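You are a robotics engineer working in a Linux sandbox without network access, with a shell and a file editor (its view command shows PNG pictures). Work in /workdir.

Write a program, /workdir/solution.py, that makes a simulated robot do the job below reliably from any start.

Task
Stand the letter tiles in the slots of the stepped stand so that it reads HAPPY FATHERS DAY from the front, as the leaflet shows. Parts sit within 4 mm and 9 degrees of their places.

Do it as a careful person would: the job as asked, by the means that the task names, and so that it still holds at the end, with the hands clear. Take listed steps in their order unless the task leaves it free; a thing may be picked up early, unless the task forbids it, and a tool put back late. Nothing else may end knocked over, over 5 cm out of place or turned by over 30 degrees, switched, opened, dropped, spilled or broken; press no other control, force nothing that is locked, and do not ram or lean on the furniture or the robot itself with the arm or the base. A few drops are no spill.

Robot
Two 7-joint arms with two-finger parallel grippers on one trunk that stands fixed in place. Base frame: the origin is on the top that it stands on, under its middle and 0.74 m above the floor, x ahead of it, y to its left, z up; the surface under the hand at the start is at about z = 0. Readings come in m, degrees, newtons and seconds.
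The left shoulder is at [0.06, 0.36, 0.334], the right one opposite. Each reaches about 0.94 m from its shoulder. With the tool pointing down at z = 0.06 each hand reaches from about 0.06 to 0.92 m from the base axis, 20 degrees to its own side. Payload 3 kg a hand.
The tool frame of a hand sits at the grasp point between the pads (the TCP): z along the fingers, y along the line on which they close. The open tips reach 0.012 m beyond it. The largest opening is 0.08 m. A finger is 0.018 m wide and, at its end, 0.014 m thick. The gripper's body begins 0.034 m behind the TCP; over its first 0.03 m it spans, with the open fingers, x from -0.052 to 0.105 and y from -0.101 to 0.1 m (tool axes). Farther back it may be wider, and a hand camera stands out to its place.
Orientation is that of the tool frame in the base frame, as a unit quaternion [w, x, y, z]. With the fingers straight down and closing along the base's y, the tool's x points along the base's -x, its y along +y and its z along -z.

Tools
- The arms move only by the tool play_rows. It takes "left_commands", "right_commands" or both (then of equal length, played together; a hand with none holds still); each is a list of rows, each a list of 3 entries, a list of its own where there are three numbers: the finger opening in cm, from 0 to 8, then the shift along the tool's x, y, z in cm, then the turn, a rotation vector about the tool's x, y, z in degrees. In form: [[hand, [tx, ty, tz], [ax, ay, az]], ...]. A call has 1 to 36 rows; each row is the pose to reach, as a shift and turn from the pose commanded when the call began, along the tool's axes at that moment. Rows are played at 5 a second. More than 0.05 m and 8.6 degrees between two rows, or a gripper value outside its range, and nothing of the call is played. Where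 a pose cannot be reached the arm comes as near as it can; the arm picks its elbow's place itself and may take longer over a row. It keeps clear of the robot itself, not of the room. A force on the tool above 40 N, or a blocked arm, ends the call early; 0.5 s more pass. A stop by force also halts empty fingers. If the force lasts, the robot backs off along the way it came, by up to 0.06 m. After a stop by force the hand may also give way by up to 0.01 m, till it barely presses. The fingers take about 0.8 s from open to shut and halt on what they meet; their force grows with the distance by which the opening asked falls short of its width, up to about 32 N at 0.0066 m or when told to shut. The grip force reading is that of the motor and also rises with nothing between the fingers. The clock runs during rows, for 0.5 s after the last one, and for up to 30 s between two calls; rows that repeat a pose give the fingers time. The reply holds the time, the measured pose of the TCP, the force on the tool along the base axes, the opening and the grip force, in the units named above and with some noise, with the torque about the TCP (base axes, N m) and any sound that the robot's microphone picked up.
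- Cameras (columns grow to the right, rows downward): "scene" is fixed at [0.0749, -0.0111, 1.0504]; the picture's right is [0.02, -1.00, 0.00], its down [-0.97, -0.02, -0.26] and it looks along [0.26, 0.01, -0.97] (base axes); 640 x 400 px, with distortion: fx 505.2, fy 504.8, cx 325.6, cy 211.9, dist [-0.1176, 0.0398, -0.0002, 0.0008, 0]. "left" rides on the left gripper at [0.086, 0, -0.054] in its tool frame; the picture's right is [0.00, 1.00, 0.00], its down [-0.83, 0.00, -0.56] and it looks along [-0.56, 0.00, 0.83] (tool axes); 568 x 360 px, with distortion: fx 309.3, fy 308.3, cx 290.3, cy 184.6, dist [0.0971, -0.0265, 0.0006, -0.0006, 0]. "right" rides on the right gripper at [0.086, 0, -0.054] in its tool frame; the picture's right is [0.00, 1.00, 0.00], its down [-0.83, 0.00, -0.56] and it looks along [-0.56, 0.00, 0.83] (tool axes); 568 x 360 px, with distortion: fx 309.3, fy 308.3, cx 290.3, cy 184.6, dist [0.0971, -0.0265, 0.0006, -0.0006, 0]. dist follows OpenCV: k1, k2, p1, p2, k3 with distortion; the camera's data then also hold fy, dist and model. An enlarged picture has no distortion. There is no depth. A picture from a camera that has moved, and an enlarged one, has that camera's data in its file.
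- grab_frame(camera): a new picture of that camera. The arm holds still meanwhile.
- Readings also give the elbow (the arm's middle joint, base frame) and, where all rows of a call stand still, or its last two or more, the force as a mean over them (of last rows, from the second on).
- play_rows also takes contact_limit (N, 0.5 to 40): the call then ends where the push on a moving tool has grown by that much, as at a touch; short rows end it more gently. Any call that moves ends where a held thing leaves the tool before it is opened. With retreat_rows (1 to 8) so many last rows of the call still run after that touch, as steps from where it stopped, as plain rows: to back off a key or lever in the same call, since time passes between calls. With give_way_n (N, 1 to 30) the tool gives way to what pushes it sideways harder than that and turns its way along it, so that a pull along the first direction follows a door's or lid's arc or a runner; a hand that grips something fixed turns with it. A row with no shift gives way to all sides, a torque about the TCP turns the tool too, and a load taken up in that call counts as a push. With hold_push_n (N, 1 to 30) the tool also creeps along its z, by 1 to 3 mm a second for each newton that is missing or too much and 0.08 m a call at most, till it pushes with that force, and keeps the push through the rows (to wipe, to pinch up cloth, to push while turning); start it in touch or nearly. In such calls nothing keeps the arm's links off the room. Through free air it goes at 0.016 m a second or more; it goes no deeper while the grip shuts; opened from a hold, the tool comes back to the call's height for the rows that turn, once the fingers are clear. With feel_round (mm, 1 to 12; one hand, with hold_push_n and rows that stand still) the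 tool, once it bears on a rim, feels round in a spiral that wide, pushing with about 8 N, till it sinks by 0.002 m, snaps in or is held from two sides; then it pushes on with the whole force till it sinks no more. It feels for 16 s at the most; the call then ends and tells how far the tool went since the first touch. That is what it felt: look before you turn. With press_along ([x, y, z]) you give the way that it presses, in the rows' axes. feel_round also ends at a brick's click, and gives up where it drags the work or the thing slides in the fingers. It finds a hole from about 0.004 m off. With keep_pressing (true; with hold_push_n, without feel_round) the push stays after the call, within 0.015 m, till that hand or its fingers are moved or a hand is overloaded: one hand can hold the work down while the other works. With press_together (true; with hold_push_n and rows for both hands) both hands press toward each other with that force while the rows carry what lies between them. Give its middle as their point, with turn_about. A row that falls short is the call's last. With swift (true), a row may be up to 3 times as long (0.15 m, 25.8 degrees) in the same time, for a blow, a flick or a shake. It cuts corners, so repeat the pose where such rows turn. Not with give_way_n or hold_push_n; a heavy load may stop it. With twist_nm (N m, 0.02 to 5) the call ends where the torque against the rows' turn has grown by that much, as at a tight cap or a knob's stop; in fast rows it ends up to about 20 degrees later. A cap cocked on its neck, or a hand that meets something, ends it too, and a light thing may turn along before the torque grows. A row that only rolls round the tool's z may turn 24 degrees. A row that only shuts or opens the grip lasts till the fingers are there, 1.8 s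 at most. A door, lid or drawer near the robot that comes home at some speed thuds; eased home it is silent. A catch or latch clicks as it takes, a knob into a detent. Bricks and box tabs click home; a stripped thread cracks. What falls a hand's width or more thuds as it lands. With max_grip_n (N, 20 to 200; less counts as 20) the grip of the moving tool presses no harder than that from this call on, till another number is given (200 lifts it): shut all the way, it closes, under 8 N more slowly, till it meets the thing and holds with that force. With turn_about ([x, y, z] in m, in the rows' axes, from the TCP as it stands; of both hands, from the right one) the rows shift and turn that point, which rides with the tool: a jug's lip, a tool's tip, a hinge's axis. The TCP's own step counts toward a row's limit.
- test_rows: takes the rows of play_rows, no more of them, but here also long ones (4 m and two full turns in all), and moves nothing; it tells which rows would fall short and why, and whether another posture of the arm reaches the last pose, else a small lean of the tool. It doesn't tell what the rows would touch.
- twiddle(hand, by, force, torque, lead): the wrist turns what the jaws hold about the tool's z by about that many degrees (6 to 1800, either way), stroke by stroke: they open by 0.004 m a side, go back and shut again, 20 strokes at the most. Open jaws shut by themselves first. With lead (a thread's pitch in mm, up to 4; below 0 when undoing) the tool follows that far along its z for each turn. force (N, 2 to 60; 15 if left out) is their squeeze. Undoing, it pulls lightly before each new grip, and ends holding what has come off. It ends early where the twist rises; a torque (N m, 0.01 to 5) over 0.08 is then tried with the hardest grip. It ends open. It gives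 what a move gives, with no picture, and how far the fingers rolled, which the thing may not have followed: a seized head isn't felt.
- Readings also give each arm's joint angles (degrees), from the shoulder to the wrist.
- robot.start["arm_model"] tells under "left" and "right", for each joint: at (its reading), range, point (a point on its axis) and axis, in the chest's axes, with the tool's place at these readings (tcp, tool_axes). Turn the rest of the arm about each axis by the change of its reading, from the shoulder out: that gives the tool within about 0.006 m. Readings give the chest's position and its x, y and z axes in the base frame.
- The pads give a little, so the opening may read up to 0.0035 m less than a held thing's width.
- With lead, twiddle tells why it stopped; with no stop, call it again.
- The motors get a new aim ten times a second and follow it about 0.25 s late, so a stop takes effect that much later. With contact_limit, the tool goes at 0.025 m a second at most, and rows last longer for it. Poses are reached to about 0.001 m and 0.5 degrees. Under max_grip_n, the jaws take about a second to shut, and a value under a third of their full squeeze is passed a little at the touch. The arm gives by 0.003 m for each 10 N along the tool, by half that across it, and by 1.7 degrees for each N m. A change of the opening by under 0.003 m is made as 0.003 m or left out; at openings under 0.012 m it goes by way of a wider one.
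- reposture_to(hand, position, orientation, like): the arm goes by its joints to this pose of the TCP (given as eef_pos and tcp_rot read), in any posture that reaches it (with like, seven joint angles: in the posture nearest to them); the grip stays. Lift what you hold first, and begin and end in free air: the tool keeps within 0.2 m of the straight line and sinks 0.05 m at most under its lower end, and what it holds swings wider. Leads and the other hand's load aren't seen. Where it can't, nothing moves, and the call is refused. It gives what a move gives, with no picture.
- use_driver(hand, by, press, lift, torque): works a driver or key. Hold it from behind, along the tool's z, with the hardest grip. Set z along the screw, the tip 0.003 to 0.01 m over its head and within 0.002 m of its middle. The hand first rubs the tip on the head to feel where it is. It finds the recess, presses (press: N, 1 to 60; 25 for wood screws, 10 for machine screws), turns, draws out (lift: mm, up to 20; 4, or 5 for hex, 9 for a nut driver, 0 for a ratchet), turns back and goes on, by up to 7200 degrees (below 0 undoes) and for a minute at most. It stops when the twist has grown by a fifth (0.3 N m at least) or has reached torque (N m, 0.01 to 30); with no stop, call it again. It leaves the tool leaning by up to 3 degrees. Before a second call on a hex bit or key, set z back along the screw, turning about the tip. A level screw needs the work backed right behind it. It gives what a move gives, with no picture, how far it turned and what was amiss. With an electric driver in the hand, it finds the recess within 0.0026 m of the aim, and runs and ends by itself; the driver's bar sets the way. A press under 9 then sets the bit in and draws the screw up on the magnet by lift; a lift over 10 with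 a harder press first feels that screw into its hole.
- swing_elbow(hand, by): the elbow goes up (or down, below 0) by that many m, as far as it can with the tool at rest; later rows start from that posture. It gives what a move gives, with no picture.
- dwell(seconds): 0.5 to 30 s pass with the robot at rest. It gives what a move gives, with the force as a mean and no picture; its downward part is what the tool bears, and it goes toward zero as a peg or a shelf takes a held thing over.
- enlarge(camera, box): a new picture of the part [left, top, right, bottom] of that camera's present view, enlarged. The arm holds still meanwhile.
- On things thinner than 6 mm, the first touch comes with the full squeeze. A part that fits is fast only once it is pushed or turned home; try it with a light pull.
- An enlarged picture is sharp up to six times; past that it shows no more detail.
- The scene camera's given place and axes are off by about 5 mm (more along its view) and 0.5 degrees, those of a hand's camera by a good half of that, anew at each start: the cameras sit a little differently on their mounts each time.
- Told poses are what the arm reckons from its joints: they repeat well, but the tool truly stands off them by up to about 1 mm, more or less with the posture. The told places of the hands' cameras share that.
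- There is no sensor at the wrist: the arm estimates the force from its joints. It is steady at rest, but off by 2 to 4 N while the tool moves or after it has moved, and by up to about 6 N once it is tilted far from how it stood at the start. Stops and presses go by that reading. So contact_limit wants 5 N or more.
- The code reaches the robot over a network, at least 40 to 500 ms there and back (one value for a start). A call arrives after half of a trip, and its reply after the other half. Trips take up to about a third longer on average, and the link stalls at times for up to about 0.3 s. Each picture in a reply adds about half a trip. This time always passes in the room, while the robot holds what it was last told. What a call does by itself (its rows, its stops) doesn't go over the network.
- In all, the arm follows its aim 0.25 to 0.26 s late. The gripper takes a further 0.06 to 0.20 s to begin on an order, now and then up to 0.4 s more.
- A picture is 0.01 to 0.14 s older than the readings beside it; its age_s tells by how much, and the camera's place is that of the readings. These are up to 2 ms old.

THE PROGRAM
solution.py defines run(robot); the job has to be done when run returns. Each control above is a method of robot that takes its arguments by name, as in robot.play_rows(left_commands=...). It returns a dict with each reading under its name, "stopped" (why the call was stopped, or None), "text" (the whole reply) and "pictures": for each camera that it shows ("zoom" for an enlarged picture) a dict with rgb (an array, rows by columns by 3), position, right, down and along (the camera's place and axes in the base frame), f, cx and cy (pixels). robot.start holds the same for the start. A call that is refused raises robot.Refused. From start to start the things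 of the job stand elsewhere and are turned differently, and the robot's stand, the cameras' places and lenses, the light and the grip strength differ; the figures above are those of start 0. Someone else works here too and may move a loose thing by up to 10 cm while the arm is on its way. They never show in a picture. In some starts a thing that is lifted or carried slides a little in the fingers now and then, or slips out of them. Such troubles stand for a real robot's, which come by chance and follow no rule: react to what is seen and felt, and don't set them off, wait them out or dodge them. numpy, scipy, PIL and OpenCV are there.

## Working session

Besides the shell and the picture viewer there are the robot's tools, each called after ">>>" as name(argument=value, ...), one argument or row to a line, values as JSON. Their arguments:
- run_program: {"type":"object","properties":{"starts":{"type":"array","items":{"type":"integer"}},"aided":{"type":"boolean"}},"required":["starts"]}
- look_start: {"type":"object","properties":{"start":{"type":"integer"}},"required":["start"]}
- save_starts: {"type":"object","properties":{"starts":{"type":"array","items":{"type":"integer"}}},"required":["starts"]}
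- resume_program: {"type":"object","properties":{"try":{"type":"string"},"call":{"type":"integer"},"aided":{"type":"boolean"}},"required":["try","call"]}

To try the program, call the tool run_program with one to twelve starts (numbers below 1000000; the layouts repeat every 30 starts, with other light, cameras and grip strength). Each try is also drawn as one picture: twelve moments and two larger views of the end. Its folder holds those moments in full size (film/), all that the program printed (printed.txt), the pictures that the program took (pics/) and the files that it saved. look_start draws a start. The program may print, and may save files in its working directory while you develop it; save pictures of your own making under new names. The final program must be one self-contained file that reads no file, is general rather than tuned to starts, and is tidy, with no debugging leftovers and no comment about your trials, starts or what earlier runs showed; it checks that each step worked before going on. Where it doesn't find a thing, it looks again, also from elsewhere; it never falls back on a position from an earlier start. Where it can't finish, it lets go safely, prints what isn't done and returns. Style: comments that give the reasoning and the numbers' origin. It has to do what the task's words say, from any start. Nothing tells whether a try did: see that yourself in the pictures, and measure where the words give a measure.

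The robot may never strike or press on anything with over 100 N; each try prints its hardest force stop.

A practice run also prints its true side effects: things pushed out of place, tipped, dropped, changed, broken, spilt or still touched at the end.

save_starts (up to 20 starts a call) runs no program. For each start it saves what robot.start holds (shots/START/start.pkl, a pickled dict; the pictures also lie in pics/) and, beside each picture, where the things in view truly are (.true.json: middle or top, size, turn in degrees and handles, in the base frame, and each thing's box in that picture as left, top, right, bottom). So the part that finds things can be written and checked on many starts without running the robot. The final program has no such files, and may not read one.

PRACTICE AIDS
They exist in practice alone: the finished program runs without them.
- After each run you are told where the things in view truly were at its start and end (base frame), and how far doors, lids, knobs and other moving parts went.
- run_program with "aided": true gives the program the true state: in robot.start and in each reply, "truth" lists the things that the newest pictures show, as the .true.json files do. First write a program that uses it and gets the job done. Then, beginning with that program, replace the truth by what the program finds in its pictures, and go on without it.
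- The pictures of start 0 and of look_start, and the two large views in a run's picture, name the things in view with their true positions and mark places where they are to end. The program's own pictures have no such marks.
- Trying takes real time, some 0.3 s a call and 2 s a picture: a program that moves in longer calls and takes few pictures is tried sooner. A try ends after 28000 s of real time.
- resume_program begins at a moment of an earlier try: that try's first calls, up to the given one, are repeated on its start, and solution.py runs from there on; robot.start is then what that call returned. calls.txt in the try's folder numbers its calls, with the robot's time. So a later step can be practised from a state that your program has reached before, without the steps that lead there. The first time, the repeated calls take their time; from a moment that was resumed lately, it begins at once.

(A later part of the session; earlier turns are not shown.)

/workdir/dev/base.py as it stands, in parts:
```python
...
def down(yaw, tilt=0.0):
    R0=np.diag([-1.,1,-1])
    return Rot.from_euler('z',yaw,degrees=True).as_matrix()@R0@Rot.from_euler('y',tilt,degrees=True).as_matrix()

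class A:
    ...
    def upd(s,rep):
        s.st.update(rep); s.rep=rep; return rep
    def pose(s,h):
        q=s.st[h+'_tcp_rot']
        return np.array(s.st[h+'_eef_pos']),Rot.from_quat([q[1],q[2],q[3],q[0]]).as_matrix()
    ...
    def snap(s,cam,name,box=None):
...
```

>>> run_program(
  starts=[0],
  aided=true,
)

```text
start 0: the program ran to its end; ended at 69 s after 55 calls; force stops 0; side effects: none; picture: runs/006_start0/film.png
truly, at the start (base frame, m): letter stand middle [0.363, -0.005, 0.039], turned 83.0 degrees; letter tile middle [0.25, 0.218, 0.027], turned -90.0 degrees; letter tile middle [0.335, -0.301, 0.027], turned -90.0 degrees; letter tile middle [0.42, 0.311, 0.027], turned -90.0 degrees; letter tile middle [0.25, -0.27, 0.027], turned -90.0 degrees; letter tile middle [0.25, 0.28, 0.027], turned -90.0 degrees; letter tile middle [0.25, -0.208, 0.027], turned -90.0 degrees; letter tile middle [0.335, 0.218, 0.027], turned -90.0 degrees; letter tile middle [0.335, -0.239, 0.027], turned -90.0 degrees; letter tile middle [0.335, 0.28, 0.027], turned -90.0 degrees; letter tile middle [0.42, -0.239, 0.027], turned -90.0 degrees; letter tile middle [0.335, 0.342, 0.027], turned -90.0 degrees; letter tile middle [0.25, -0.332, 0.027], turned -90.0 degrees; letter tile middle [0.42, 0.249, 0.027], turned -90.0 degrees; letter tile middle [0.25, 0.342, 0.027], turned -90.0 degrees; letter tile middle [0.42, -0.301, 0.027], turned -90.0 degrees
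truly, at the end (base frame, m): letter stand middle [0.363, -0.005, 0.039], turned 83.0 degrees; letter tile middle [0.25, 0.218, 0.027], turned -90.0 degrees; letter tile middle [0.335, -0.301, 0.027], turned -90.0 degrees; letter tile middle [0.25, -0.27, 0.027], turned -90.0 degrees; letter tile middle [0.25, 0.28, 0.027], turned -90.0 degrees; letter tile middle [0.25, -0.208, 0.027], turned -90.0 degrees; letter tile middle [0.335, 0.218, 0.027], turned -90.0 degrees; letter tile middle [0.335, -0.239, 0.027], turned -90.0 degrees; letter tile middle [0.335, 0.28, 0.027], turned -90.0 degrees; letter tile middle [0.42, -0.239, 0.027], turned -90.0 degrees; letter tile middle [0.335, 0.342, 0.027], turned -90.0 degrees; letter tile middle [0.25, -0.332, 0.027], turned -90.0 degrees; letter tile middle [0.25, 0.342, 0.027], turned -90.0 degrees; letter tile middle [0.419, -0.301, 0.027], turned -90.0 degrees; leaflet middle [0.604, -0.088, 0.133], turned -94.0 degrees; star shape middle [0.307, 0.471, 0.007], turned -60.0 degrees
.3, 28.6, -86.3] F [-4.6, 2.2, -0.2] w 0.0801 0.1 [] t 54.3
move right [ 0.42 -0.2   0.15] err mm [ 0.3  0.2 -0.4] [ 0.   0.  -0.4] None q [19.0, -5.4, 5.2, 157.3, 1.1, 28.2, -66.4] F [-1.3, 1.9, -1.7] w 0.0311 31.8 [] t 57.7
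move right [ 0.42  -0.301  0.1  ] err mm [0.7 0.1 0.2] [-0.34  0.    0.57] None q [7.5, 0.4, 1.8, 162.3, -0.9, 17.3, 9.6] F [-0.2, 1.6, 0.3] w 0.0311 31.8 [] t 61.1
move right [ 0.42  -0.301  0.07 ] err mm [-0.6  0.3  0.3] [ 0.34  0.   -0.23] None q [7.6, 7.0, 1.7, 161.7, 0.4, 11.3, 9.1] F [-0.9, 1.2, -1.4] w 0.0311 31.8 [] t 62.3
move right [ 0.42  -0.301  0.07 ] err mm [0.7 0.3 0.5] [ 0.34  0.   -0.23] None q [7.6, 7.1, 1.7, 161.6, 0.4, 11.4, 9.0] F [-0.6, 0.7, -1.1] w 0.0311 32.0 [] t 63.5
move right [ 0.42  -0.301  0.07 ] err mm [ 0.5 -0.7 -0.6] [-0.23  0.    0.34] None q [8.2, 7.3, 0.7, 161.5, -1.5, 11.3, 10.2] F [-2.7, -0.7, -1.8] w 0.0311 32.4 [] t 64.7
move right [ 0.42  -0.301  0.048] err mm [0.2 0.2 4.8] [-0.23  0.    0.34] stopped in row 6 (right hand): the force on the tool changed by as much as was asked; the commanded pose now lies on the row's line, as far along as the tool got q [8.6, 11.0, 0.4, 160.9, -2.1, 8.2, 10.7] F [-0.7, 1.0, -0.2] w 0.0311 31.8 [] t 66.4
clock: 66.4
left_eef_pos: [0.4202, 0.1003, 0.2002]
left_tcp_rot: [0.123, 0.696, 0.696, -0.123]
left_contact_force: [-4.7, 2.0, 0.5]
left_torque: [0.06, -0.17, 0.32]
left_grip_width: 0.0801
left_grip_force: 0.0
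left_joint angles: [36.9, -7.8, -2.9, 152.4, 35.4, 28.6, -86.4]
left_elbow: [0.0941, 0.34, 0.6581]
right_eef_pos: [0.4202, -0.3008, 0.0528]
right_tcp_rot: [0.0, -0.003, 1.0, -0.002]
right_contact_force: [-0.7, 1.0, -0.2]
right_torque: [-0.35, -0.14, 0.09]
right_grip_width: 0.0311
right_grip_force: 31.8
right_joint angles: [8.6, 11.0, 0.4, 160.9, -2.1, 8.2, 10.7]
right_elbow: [0.2, -0.3381, 0.6279]
right joints allow a turn about the tool's z of: [160.0, -270.0]
chest position: [-0.0001, 0.0, 0.334]
chest axes: [[1.0, 0.0, 0.0], [0.0, 1.0, 0.0], [0.0, 0.0, 1.0]]
stopped in row 6 (right hand): the force on the tool changed by as much as was asked; the commanded pose now lies on the row's line, as far along as the tool got
move right [ 0.4202 -0.3008  0.0528] err mm [ 0.   0.  -0.2] [-0.23  0.    0.34] None q [8.6, 11.1, 0.4, 160.8, -2.0, 8.1, 10.7] F [-0.6, 1.0, -0.2] w 0.0462 0.1 [] t 67.6
move right [ 0.42  -0.301  0.15 ] err mm [-0.3 -0.6  0.5] [ 0.34 -0.11 -0.34] None q [8.0, -10.2, 1.3, 162.7, 1.1, 27.4, 8.6] F [-1.4, 2.2, -1.4] w 0.0462 0.1 [] t 69.0
```

```bash
cd /workdir/runs/006_start0; grep '^move' printed.txt | cut -c1-190 | head -26; python3 -c "
import cv2,numpy as np
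def L(n):
    im=cv2.imread(n+'.png'); o=np.zeros((400,640,3),np.uint8); o[:im.shape[0],:im.shape[1]]=im; return o
a=[L(n) for n in ['z02','z09','pre2','hold','holdz','slotz','other','other2']]
cv2.imwrite('/workdir/pics/a.png',np.vstack([np.hstack(a[i:i+2]) for i in (0,2,4,6)]))
"
```

```text
move left [0.35 0.62 0.4 ] err mm [-0.5  0.2  0. ] [0. 0. 0.] None q [-25.4, -31.5, -14.0, 138.5, -7.6, 72.4, -35.0] F [-1.8, 0.9, -0.7] w 0.0801 0.0 [] t 3.2
move right [ 0.3775 -0.005   0.407 ] err mm [-0.14 -0.4   0.42] [-0.11  0.02  0.03] None q [21.3, -0.8, 18.3, 107.2, 18.9, 97.2, 38.0] F [-1.1, -0.2, 0.2] w 0.0801 0.1 [] t 5.8
move right [ 0.3922 -0.005   0.2075] err mm [-0.18  0.3  -0.64] [-0.11  0.02  0.03] None q [22.3, 12.6, 18.6, 121.2, 16.1, 70.9, 32.7] F [0.6, 3.3, -0.8] w 0.0801 0.0 [] t 8.2
move right [ 0.3085 -0.005   0.2007] err mm [0.1  0.8  0.45] [0.34 0.   0.11] None q [29.4, -8.0, 26.1, 148.8, 6.1, 38.2, 50.4] F [0.2, 1.8, -2.5] w 0.0801 0.0 [] t 10.3
move right [0.3438 0.0142 0.2079] err mm [ 0.7  -0.1  -0.19] [-0.14  0.12 -0.19] None q [25.7, -2.6, 24.9, 142.0, 17.1, 40.7, 82.8] F [-1.0, 2.9, 0.1] w 0.0801 0.0 [] t 12.6
move right [ 0.3438 -0.0242  0.2079] err mm [-0.2   0.1   0.01] [0.02 0.07 0.09] None q [26.4, -2.8, 23.1, 140.0, 2.4, 52.7, 2.7] F [-0.9, 0.4, -0.9] w 0.0801 0.1 [] t 16.2
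move right [ 0.363  -0.0321  0.2079] err mm [-0.2  -0.65 -0.19] [ 0.18 -0.1  -0.24] None q [26.8, -3.0, 22.3, 140.7, -7.0, 49.7, -35.9] F [-0.7, 0.6, -1.6] w 0.0801 0.2 [] t 18.5
move right [ 0.3822 -0.0242  0.2079] err mm [-0.4   0.1   0.41] [-0.15 -0.11  0.26] None q [27.5, -2.8, 21.2, 142.0, -13.7, 42.0, -76.3] F [-2.0, 0.0, -1.1] w 0.0801 0.0 [] t 20.9
move right [ 0.3899 -0.0083  0.2079] err mm [ 0.46  0.41 -0.49] [-0.06 -0.11 -0.26] None q [28.2, -2.1, 20.0, 143.2, -13.8, 33.7, -113.4] F [0.0, 0.1, -2.6] w 0.0801 0.0 [] t 23.0
move right [ 0.378  -0.0068  0.1429] err mm [-0.25 -0.35  0.14] [0.01 0.23 0.23] None q [27.4, 7.4, 20.0, 142.3, -4.6, 31.0, -122.0] F [-1.7, 1.8, -2.0] w 0.0801 0.0 [] t 24.6
move right [ 0.363  -0.0162  0.2586] err mm [-0.3   0.33  0.05] [ 0.13 -0.33 -0.02] None q [32.2, -1.2, 20.9, 129.3, -12.6, 68.3, -30.5] F [0.0, 0.0, -1.1] w 0.0801 0.1 [] t 28.1
move right [ 0.335  -0.2763  0.2113] err mm [-0.1  -0.27  0.64] [0.13 0.17 0.05] None q [21.1, -31.5, 5.2, 167.9, -18.9, 53.9, -52.1] F [-1.7, 0.5, 0.2] w 0.0801 0.0 [] t 30.7
move right [ 0.362  -0.27    0.2095] err mm [-0.28 -0.4  -0.25] [-0.25 -0.09 -0.05] None q [8.4, -11.4, 4.7, 149.0, 7.4, 71.9, 8.7] F [-2.6, 1.5, -0.3] w 0.0801 0.0 [] t 34.2
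move right [ 0.3423 -0.2773  0.2111] err mm [ 0.27  0.13 -0.28] [-0.2   0.09  0.  ] None q [3.3, -24.6, 3.1, 162.0, 23.3, 61.2, 36.3] F [-0.2, 2.8, -1.3] w 0.0801 0.1 [] t 36.6
move right [ 0.42  -0.301  0.09 ] err mm [0.1 0.7 0.7] [ 0.11  0.23 -0.23] None q [4.1, 2.4, 5.2, 162.2, -0.2, 15.6, 9.7] F [-1.1, 1.9, -2.4] w 0.0458 0.0 [] t 38.9
move right [ 0.42  -0.301  0.07 ] err mm [-0.6 -0.6 -0.5] [ 0.11 -0.34  0.34] None q [4.2, 7.1, 4.4, 162.0, -2.4, 10.7, 10.6] F [-0.3, 1.9, 0.1] w 0.0458 0.1 [] t 40.3
move right [ 0.42  -0.301  0.07 ] err mm [ 0.2  0.6 -0.3] [ 0.11  0.23 -0.23] None q [4.3, 7.2, 4.5, 161.5, -2.1, 11.5, 10.9] F [-0.5, -0.1, -0.3] w 0.0458 0.2 [] t 41.5
move right [ 0.42  -0.301  0.07 ] err mm [ 0.2 -0.5  0.6] [ 0.11  0.23 -0.23] None q [4.1, 7.0, 4.5, 161.5, -1.9, 11.7, 10.7] F [-0.4, 0.7, -0.3] w 0.0458 0.1 [] t 42.7
move right [ 0.42  -0.301  0.07 ] err mm [ 0.   0.6 -0.4] [-0.34 -0.34  0.23] None q [5.1, 7.2, 3.4, 161.7, -4.4, 10.9, 12.5] F [-0.3, 0.8, -0.2] w 0.0458 0.0 [] t 43.9
move right [ 0.42  -0.301  0.053] err mm [-0.6 -0.3  0.2] [ 0.11 -0.23  0.34] None q [4.7, 11.0, 3.4, 161.2, -4.2, 7.6, 11.9] F [-0.7, 2.0, 0.0] w 0.0458 0.0 [] t 45.3
move right [ 0.42  -0.301  0.053] err mm [ 0.9 -0.3  0. ] [ 0.11  0.11 -0.23] None q [4.6, 11.0, 3.6, 160.8, -3.8, 8.3, 12.1] F [-1.2, 1.8, -1.2] w 0.0311 32.2 [] t 47.1
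move right [ 0.42  -0.301  0.085] err mm [-0.2  0.3 -0.6] [ 0.11  0.11 -0.23] None q [3.5, 3.8, 5.5, 162.1, -0.9, 14.2, 10.1] F [-0.9, 0.9, -1.6] w 0.0311 32.4 [] t 48.7
move right [ 0.42 -0.27  0.15] err mm [-0.9  0.5  0.3] [-0.23  0.23  0.23] None q [6.4, -9.2, 8.4, 161.3, 2.5, 28.0, 12.3] F [3.6, 2.4, -2.2] w 0.0311 32.2 [] t 50.2
move left [0.42 0.1  0.2 ] err mm [ 0.1 -0.1  0.2] [ 0.13 -0.01 -0.08] None q [37.0, -7.8, -2.9, 152.4, 35.3, 28.6, -86.3] F [-4.6, 2.2, -0.2] w 0.0801 0.1 [] t 54.3
move right [ 0.42 -0.2   0.15] err mm [ 0.3  0.2 -0.4] [ 0.   0.  -0.4] None q [19.0, -5.4, 5.2, 157.3, 1.1, 28.2, -66.4] F [-1.3, 1.9, -1.7] w 0.0311 31.8 [] t 57.7
move right [ 0.42  -0.301  0.1  ] err mm [0.7 0.1 0.2] [-0.34  0.    0.57] None q [7.5, 0.4, 1.8, 162.3, -0.9, 17.3, 9.6] F [-0.2, 1.6, 0.3] w 0.0311 31.8 [] t 61.1
```

View /workdir/pics/a.png

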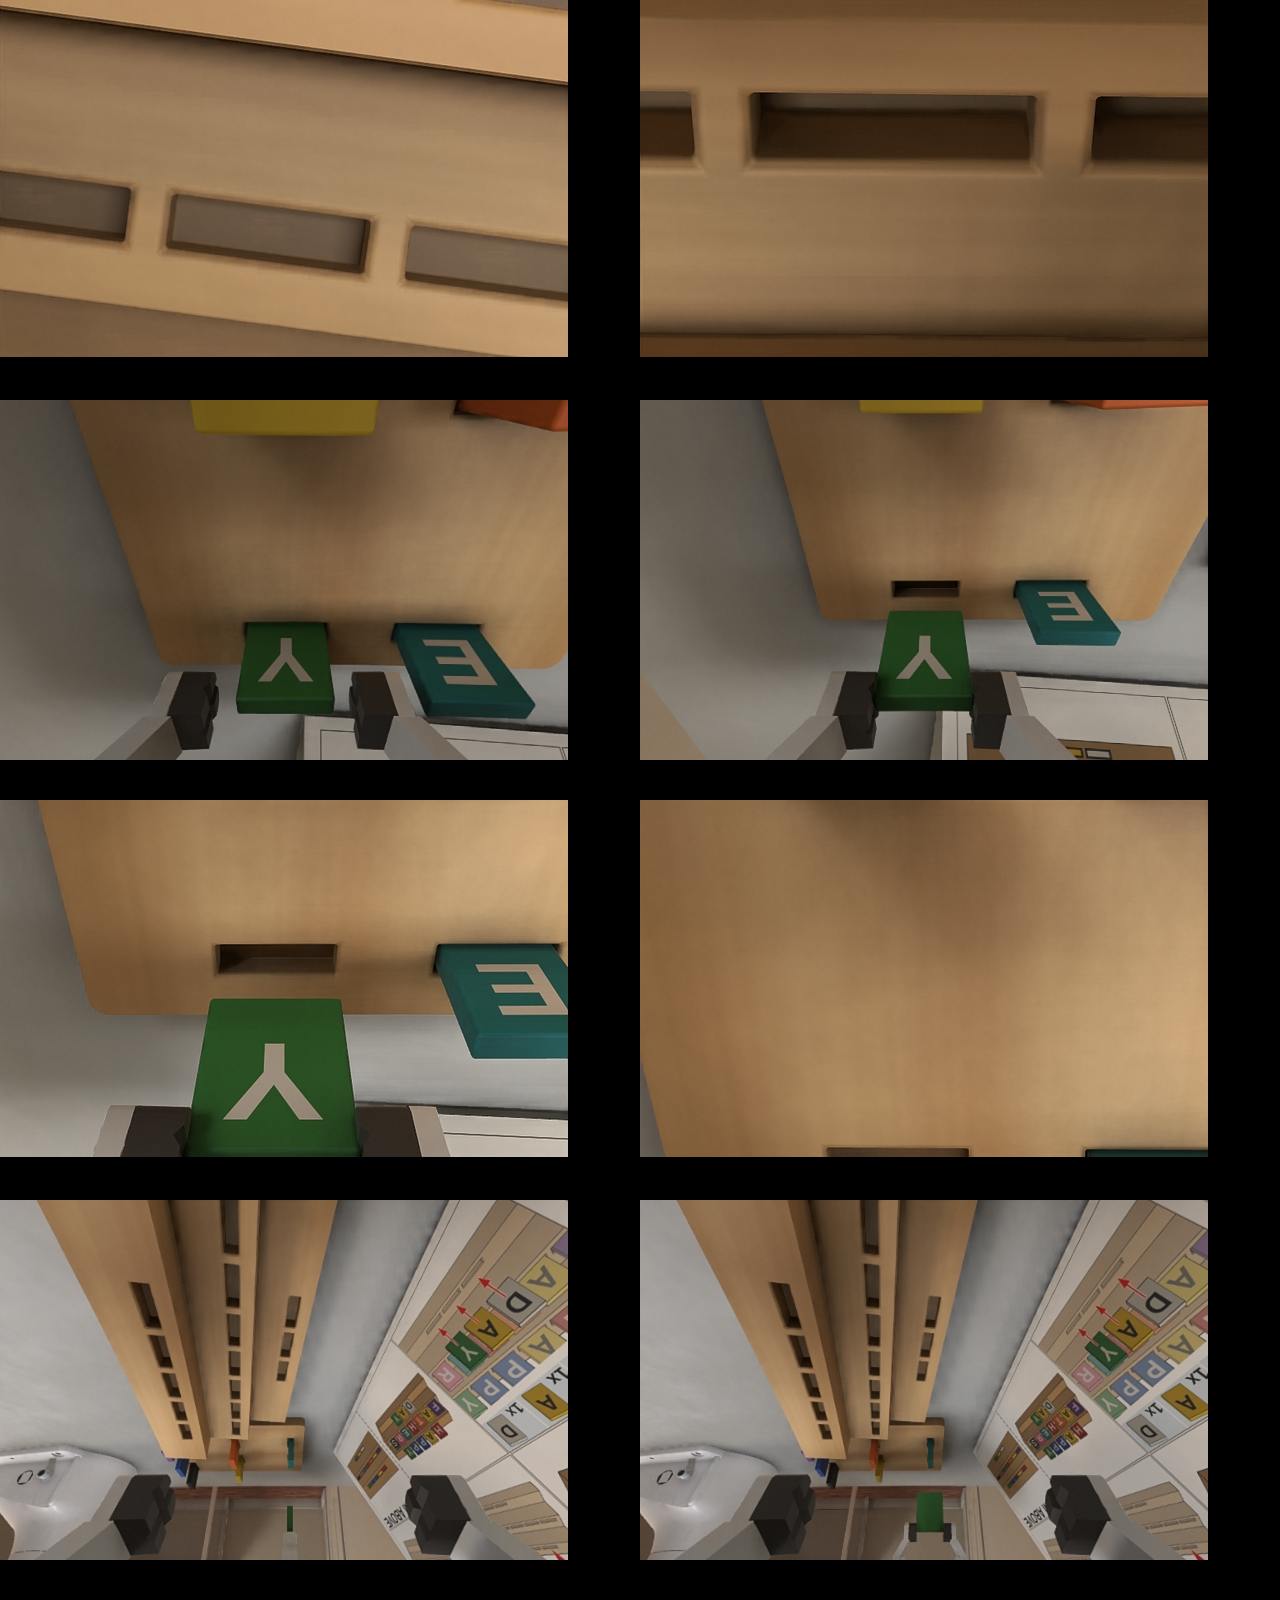

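```bash
cd /workdir; cat >> dev/base.py <<'E'

class B(A):
    """tracks the commanded pose"""
    def __init__(s,robot):
        super().__init__(robot); s.cmd={h:A.pose(s,h) for h in('left','right')}
    def go(s,h,p,R,g=None,step=0.04,hold=0,quiet=False,**kw):
        if g is not None: s.g[h]=g
        p0,R0=s.cmd[h]; p=np.array(p,float)
        d=R0.T@(p-p0); rv=Rot.from_matrix(R0.T@R).as_rotvec(degrees=True)
        n=max(1,int(np.ceil(max(np.linalg.norm(d)/step,np.linalg.norm(rv)/8))))
        rows=[[s.g[h],list(map(float,d*100*k/n)),list(map(float,rv*k/n))] for k in range(1,n+1)]
        rows+=[rows[-1]]*hold
        rep=s.upd(s.r.play_rows(**{h+'_commands':rows},**kw))
        p1,R1=s.pose(h)
        s.cmd[h]=(p,R) if not rep['stopped'] and np.linalg.norm(p1-p)<0.003 else (p1,R1)
        if not quiet or rep['stopped']:
            print('go',h,np.round(p,4),'err',np.round((p1-p)*1000,1),np.round(Rot.from_matrix(R1@R.T).as_rotvec(degrees=True),1),rep['stopped'],'q',s.st[h+'_joint angles'],'w',s.st[h+'_grip_width'],'t',rep['clock'],{k:v for k,v in rep.items() if 'sound' in k or 'hear' in k})
        return rep
E
cat dev/base.py > solution.py; cat >> solution.py <<'E'

def run(robot):
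    a=B(robot); h='right'; R=down(0,0)
    a.go('left',[0.35,0.62,0.40],down(0,0))
    a.go(h,[0.38,-0.1,0.17],R)
    print('still')
    for i in range(6): a.go(h,[0.38,-0.1,0.17],R,hold=1)
    print('updown')
    for i in range(5):
        a.go(h,[0.38,-0.1,0.15],R,step=0.005); a.go(h,[0.38,-0.1,0.17],R,step=0.005)
    print('steps')
    for i in range(8): a.go(h,[0.38,-0.1,0.17-0.003*i],R)
    print('side')
    for i in range(8): a.go(h,[0.38+0.0003*i,-0.1,0.149],R)
    print('limit')
    for i in range(5):
        a.go(h,[0.38,-0.1,0.17],R,step=0.02,quiet=True); a.go(h,[0.38,-0.1,0.15],R,step=0.005,contact_limit=6)
    print('long hold')
    for i in range(3):
        a.go(h,[0.38,-0.1,0.17],R,step=0.02,quiet=True); a.go(h,[0.38,-0.1,0.15],R,step=0.005,hold=10)
E
```

```text
(no output)
```

>>> run_program(
  starts=[2],
)

```text
start 2: the program ran to its end; ended at 78 s after 50 calls; force stops 0; side effects: none; picture: runs/007_start2/film.png
truly, at the start (base frame, m): letter stand middle [0.339, 0.02, 0.039], turned 70.0 degrees; letter tile middle [0.25, 0.218, 0.027], turned -90.0 degrees; letter tile middle [0.335, -0.301, 0.027], turned -90.0 degrees; letter tile middle [0.42, 0.311, 0.027], turned -90.0 degrees; letter tile middle [0.25, -0.27, 0.027], turned -90.0 degrees; letter tile middle [0.25, 0.28, 0.027], turned -90.0 degrees; letter tile middle [0.25, -0.208, 0.027], turned -90.0 degrees; letter tile middle [0.335, 0.218, 0.027], turned -90.0 degrees; letter tile middle [0.335, -0.239, 0.027], turned -90.0 degrees; letter tile middle [0.335, 0.28, 0.027], turned -90.0 degrees; letter tile middle [0.42, -0.239, 0.027], turned -90.0 degrees; letter tile middle [0.335, 0.342, 0.027], turned -90.0 degrees; letter tile middle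 [0.25, -0.332, 0.027], turned -90.0 degrees; letter tile middle [0.42, 0.249, 0.027], turned -90.0 degrees; letter tile middle [0.25, 0.342, 0.027], turned -90.0 degrees; letter tile middle [0.42, -0.301, 0.027], turned -90.0 degrees
truly, at the end (base frame, m): letter stand middle [0.339, 0.02, 0.039], turned 70.0 degrees; letter tile middle [0.25, 0.218, 0.027], turned -90.0 degrees; letter tile middle [0.42, 0.311, 0.027], turned -90.0 degrees; letter tile middle [0.25, -0.27, 0.027], turned -90.0 degrees; letter tile middle [0.25, 0.28, 0.027], turned -90.0 degrees; letter tile middle [0.335, 0.218, 0.027], turned -90.0 degrees; letter tile middle [0.335, -0.239, 0.027], turned -90.0 degrees; letter tile middle [0.335, 0.28, 0.027], turned -90.0 degrees; letter tile middle [0.42, -0.239, 0.027], turned -90.0 degrees; letter tile middle [0.335, 0.342, 0.027], turned -90.0 degrees; letter tile middle [0.25, -0.332, 0.027], turned -90.0 degrees; letter tile middle [0.42, 0.249, 0.027], turned -90.0 degrees; letter tile middle [0.25, 0.342, 0.027], turned -90.0 degrees; letter tile middle [0.42, -0.301, 0.027], turned -90.0 degrees; leaflet middle [0.602, 0.099, 0.133], turned -81.0 degrees; window disc middle [0.36, 0.573, 0.008], turned 90.0 degrees
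-0.1    0.152] err [-0.7 -0.4  0.2] [ 0.   0.1 -0.2] None q [19.5, -3.5, 20.0, 154.1, 2.6, 29.2, 37.4] w 0.0799 t 38.7 {}
go right [ 0.38  -0.1    0.149] err [-0.5 -0.3 -0. ] [ 0.1  0.  -0.2] None q [19.4, -2.9, 20.1, 154.1, 2.2, 28.6, 37.7] w 0.0799 t 39.7 {}
side
go right [ 0.38  -0.1    0.149] err [-0.7 -0.3  0. ] [ 0.1  0.  -0.2] None q [19.4, -3.0, 20.1, 154.1, 2.3, 28.7, 37.7] w 0.0799 t 40.7 {}
go right [ 0.3803 -0.1     0.149 ] err [-1.  -0.3  0. ] [ 0.1  0.  -0.2] None q [19.4, -3.0, 20.1, 154.1, 2.3, 28.7, 37.7] w 0.0799 t 41.6 {}
go right [ 0.3806 -0.1     0.149 ] err [ 0.  -0.1  0.3] [ 0.1  0.  -0.2] None q [19.3, -2.8, 20.0, 153.9, 2.1, 28.7, 37.7] w 0.0799 t 42.6 {}
go right [ 0.3809 -0.1     0.149 ] err [-0.4  0.   0.3] [ 0.1  0.  -0.2] None q [19.4, -2.8, 20.0, 154.0, 2.1, 28.7, 37.7] w 0.0799 t 43.6 {}
go right [ 0.3812 -0.1     0.149 ] err [-0.7  0.   0.3] [ 0.1  0.  -0.2] None q [19.4, -2.8, 20.0, 154.0, 2.1, 28.7, 37.7] w 0.0799 t 44.6 {}
go right [ 0.3815 -0.1     0.149 ] err [0.1 0.2 0.1] [ 0.1  0.  -0.2] None q [19.3, -2.7, 20.0, 153.8, 2.0, 28.7, 37.7] w 0.0799 t 45.6 {}
go right [ 0.3818 -0.1     0.149 ] err [-0.3  0.2  0. ] [ 0.1  0.  -0.2] None q [19.3, -2.7, 20.0, 153.8, 2.0, 28.7, 37.7] w 0.0799 t 46.6 {}
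go right [ 0.3821 -0.1     0.149 ] err [-0.6  0.2  0. ] [ 0.1  0.  -0.2] None q [19.3, -2.7, 20.0, 153.8, 2.0, 28.7, 37.7] w 0.0799 t 47.6 {}
limit
go right [ 0.38 -0.1   0.15] err [-0.6 -0.7 -0.1] [ 0.1  0.  -0.2] None q [19.3, -3.1, 20.1, 154.2, 2.4, 28.8, 37.5] w 0.0799 t 50.6 {}
go right [ 0.38 -0.1   0.15] err [-0.7 -0.5 -0.1] [ 0.1  0.  -0.2] None q [19.3, -3.1, 20.2, 154.1, 2.4, 28.8, 37.6] w 0.0799 t 53.6 {}
go right [ 0.38 -0.1   0.15] err [-0.4 -1.1  0.1] [ 0.1  0.  -0.2] None q [19.2, -3.1, 20.2, 154.1, 2.4, 28.8, 37.5] w 0.0799 t 56.6 {}
go right [ 0.38 -0.1   0.15] err [-0.1 -0.4 -0.1] [ 0.1  0.  -0.2] None q [19.2, -3.0, 20.2, 154.0, 2.3, 28.8, 37.6] w 0.0799 t 59.6 {}
go right [ 0.38 -0.1   0.15] err [-0.4 -0.5 -0.1] [ 0.1  0.  -0.2] None q [19.1, -3.1, 20.3, 154.1, 2.4, 28.8, 37.5] w 0.0799 t 62.6 {}
long hold
go right [ 0.38 -0.1   0.15] err [-0.6 -0.4  0.7] [ 0.1  0.  -0.2] None q [19.2, -3.2, 20.4, 154.1, 2.4, 28.9, 37.6] w 0.0799 t 67.5 {}
go right [ 0.38 -0.1   0.15] err [-0.4 -0.1 -0.1] [ 0.1  0.  -0.2] None q [19.1, -3.0, 20.4, 154.1, 2.3, 28.8, 37.6] w 0.0799 t 72.5 {}
go right [ 0.38 -0.1   0.15] err [-0.5 -0.5  0.3] [ 0.1  0.  -0.2] None q [19.0, -3.2, 20.4, 154.1, 2.4, 28.9, 37.5] w 0.0799 t 77.5 {}
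```

```bash
cd /workdir; head -28 runs/007_start2/printed.txt | cut -c9-130
```

```text
[0.35 0.62 0.4 ] err [ 1.  -0.3 -0.4] [0. 0. 0.] None q [-11.3, -34.0, -25.4, 138.2, -14.4, 73.7, -28.6] w 0.0799 t 4.2 {}
 [ 0.38 -0.1   0.17] err [-0.6 -0.6 -0.1] [ 0.   0.  -0.2] None q [20.0, -6.5, 19.7, 153.8, 4.1, 32.4, 36.3] w 0.0799 t 6.

 [ 0.38 -0.1   0.17] err [-0.5 -0.6 -0.1] [ 0.1  0.  -0.2] None q [20.0, -6.5, 19.6, 153.7, 4.2, 32.4, 36.2] w 0.0799 t 8.
 [ 0.38 -0.1   0.17] err [-0.5 -0.6 -0.1] [ 0.1  0.  -0.2] None q [20.0, -6.5, 19.6, 153.7, 4.2, 32.4, 36.2] w 0.0799 t 9.
 [ 0.38 -0.1   0.17] err [-0.5 -0.6 -0.1] [ 0.1  0.  -0.2] None q [20.0, -6.5, 19.6, 153.7, 4.2, 32.4, 36.2] w 0.0799 t 10
 [ 0.38 -0.1   0.17] err [-0.5 -0.6 -0.1] [ 0.1  0.  -0.2] None q [20.0, -6.5, 19.6, 153.7, 4.2, 32.4, 36.2] w 0.0799 t 11
 [ 0.38 -0.1   0.17] err [-0.5 -0.6 -0.1] [ 0.1  0.  -0.2] None q [20.0, -6.5, 19.6, 153.7, 4.2, 32.4, 36.2] w 0.0799 t 12
 [ 0.38 -0.1   0.17] err [-0.5 -0.6 -0.1] [ 0.1  0.  -0.2] None q [20.0, -6.5, 19.6, 153.7, 4.2, 32.4, 36.2] w 0.0799 t 13

 [ 0.38 -0.1   0.15] err [-0.3 -0.9  0.4] [ 0.1  0.  -0.2] None q [19.6, -3.2, 19.9, 154.1, 2.4, 28.9, 37.5] w 0.0799 t 15
 [ 0.38 -0.1   0.17] err [-0.3 -0.6 -0.1] [ 0.1  0.  -0.2] None q [20.0, -6.4, 19.7, 153.7, 4.2, 32.4, 36.2] w 0.0799 t 17
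 [ 0.38 -0.1   0.15] err [-0.3 -0.5 -0.1] [ 0.1  0.  -0.2] None q [19.5, -3.0, 19.9, 154.1, 2.3, 28.7, 37.6] w 0.0799 t 19
 [ 0.38 -0.1   0.17] err [-0.5  0.  -0.2] [ 0.1  0.  -0.2] None q [20.0, -6.4, 19.7, 153.7, 4.2, 32.4, 36.3] w 0.0799 t 21
 [ 0.38 -0.1   0.15] err [-0.3 -0.4  0.1] [ 0.1  0.  -0.2] None q [19.5, -3.1, 19.9, 154.1, 2.3, 28.8, 37.6] w 0.0799 t 22
 [ 0.38 -0.1   0.17] err [-0.5 -0.2  0. ] [ 0.1  0.  -0.2] None q [20.0, -6.5, 19.8, 153.7, 4.2, 32.4, 36.3] w 0.0799 t 24
 [ 0.38 -0.1   0.15] err [-0.2 -0.3  0.2] [ 0.1  0.  -0.2] None q [19.5, -3.1, 20.0, 154.1, 2.3, 28.8, 37.6] w 0.0799 t 26
 [ 0.38 -0.1   0.17] err [-0.4  0.   0.6] [ 0.1  0.  -0.2] None q [19.9, -6.5, 19.8, 153.6, 4.3, 32.5, 36.2] w 0.0799 t 28
 [ 0.38 -0.1   0.15] err [-0.2 -0.4 -0.1] [ 0.1  0.  -0.2] None q [19.4, -3.0, 20.0, 154.0, 2.3, 28.8, 37.6] w 0.0799 t 30
 [ 0.38 -0.1   0.17] err [-0.5 -0.4  0. ] [ 0.1  0.  -0.2] None q [19.9, -6.5, 19.8, 153.7, 4.3, 32.5, 36.2] w 0.0799 t 31

 [ 0.38 -0.1   0.17] err [-0.5 -0.5 -0.2] [ 0.1  0.  -0.2] None q [19.9, -6.5, 19.8, 153.7, 4.2, 32.5, 36.2] w 0.0799 t 32
 [ 0.38  -0.1    0.167] err [-0.4 -0.4 -0.3] [ 0.1  0.  -0.2] None q [19.8, -6.0, 19.9, 153.8, 4.0, 31.9, 36.4] w 0.0799 t
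 [ 0.38  -0.1    0.164] err [-0.7 -0.4 -0.5] [ 0.   0.1 -0.2] None q [19.7, -5.5, 19.9, 153.9, 3.7, 31.4, 36.6] w 0.0799 t
 [ 0.38  -0.1    0.161] err [-0.7 -0.3 -0.1] [ 0.1  0.  -0.2] None q [19.7, -5.0, 20.0, 153.9, 3.5, 30.8, 36.8] w 0.0799 t
 [ 0.38  -0.1    0.158] err [-0.7 -0.4 -0.3] [ 0.1  0.  -0.2] None q [19.6, -4.4, 20.0, 154.0, 3.2, 30.2, 37.0] w 0.0799 t
 [ 0.38  -0.1    0.155] err [-0.6 -0.3  0.1] [ 0.   0.1 -0.2] None q [19.5, -4.0, 20.0, 154.0, 2.9, 29.8, 37.2] w 0.0799 t
 [ 0.38  -0.1    0.152] err [-0.7 -0.4  0.2] [ 0.   0.1 -0.2] None q [19.5, -3.5, 20.0, 154.1, 2.6, 29.2, 37.4] w 0.0799 t
```

```bash
cd /workdir; cat dev/base.py > solution.py; cat >> solution.py <<'E'

def run(robot):
    a=B(robot); R=down(0,0)
    tr=robot.start['truth']; tr=tr['things'] if isinstance(tr,dict) else tr
    tiles=[np.array(t['centre']) for t in tr if 'tile' in t['name']]
    x0=min(t[0] for t in tiles)
    park={'left':[0.35,0.62,0.35],'right':[0.35,-0.62,0.35]}
    a.go('left',park['left'],R,quiet=True)
    k=0
    for h,sg in (('right',-1),('left',1)):
        ts=[t for t in tiles if t[0]>x0+0.05 and sg*(t[1]-np.mean(tiles,0)[1])>0 and np.hypot(t[0]-0.06,t[1]-sg*0.36)>0.27]
        for t in (ts*4)[:7]:
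            k+=1
            z=0.053 if k%2 else 0.047
            a.go(h,[t[0],t[1],0.12],R,g=4.6,quiet=True)
            a.go(h,[t[0],t[1],z],R,step=0.02,quiet=True)
            a.go(h,[t[0],t[1],z],R,g=0,hold=2,quiet=True)
            if a.st[h+'_grip_width']<0.02:
                print(k,'MISSED',t); a.go(h,[t[0],t[1],0.15],R,g=4.6,quiet=True); a.snap('scene','miss%02d'%k); continue
            a.go(h,[t[0],t[1],0.18],R,step=0.03,quiet=True)
            a.go(h,[0.36,sg*0.05,0.18],down(-sg*70,0),quiet=True)
            a.go(h,[t[0],t[1],0.16],R,quiet=True)
            a.go(h,[t[0],t[1],z+0.022],R,step=0.03,quiet=True)
            a.snap(h,'c%02d'%k)
            tt=a.rep['truth']; tt=tt['things'] if isinstance(tt,dict) else tt
            p=a.pose(h)[0]
            held=[(np.round((np.array(x['centre'])-p)*1000),x['yaw'],x['tilt']) for x in tt if 'tile' in x['name'] and np.linalg.norm(np.array(x['centre'])-p)<0.04]
            print(k,h,z,a.st[h+'_grip_width'],held)
            if a.st[h+'_grip_width']>0.02:
                a.go(h,[t[0],t[1],z+0.001],R,step=0.005,contact_limit=8,quiet=True)
            a.go(h,a.cmd[h][0],R,g=4.6,hold=1,quiet=True)
            a.go(h,[t[0],t[1],0.15],R,quiet=True)
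        a.go(h,park[h],R,quiet=True)
E
cat > dev/short.sh <<'E'
#!/bin/bash
# prints the printed.txt of the newest N runs
for d in $(ls -d /workdir/runs/*/ | sort -V | tail -$1); do echo "== $d"; cat $d/printed.txt | cut -c1-${2:-220}; done
E
chmod +x dev/short.sh
```

```text
(no output)
```

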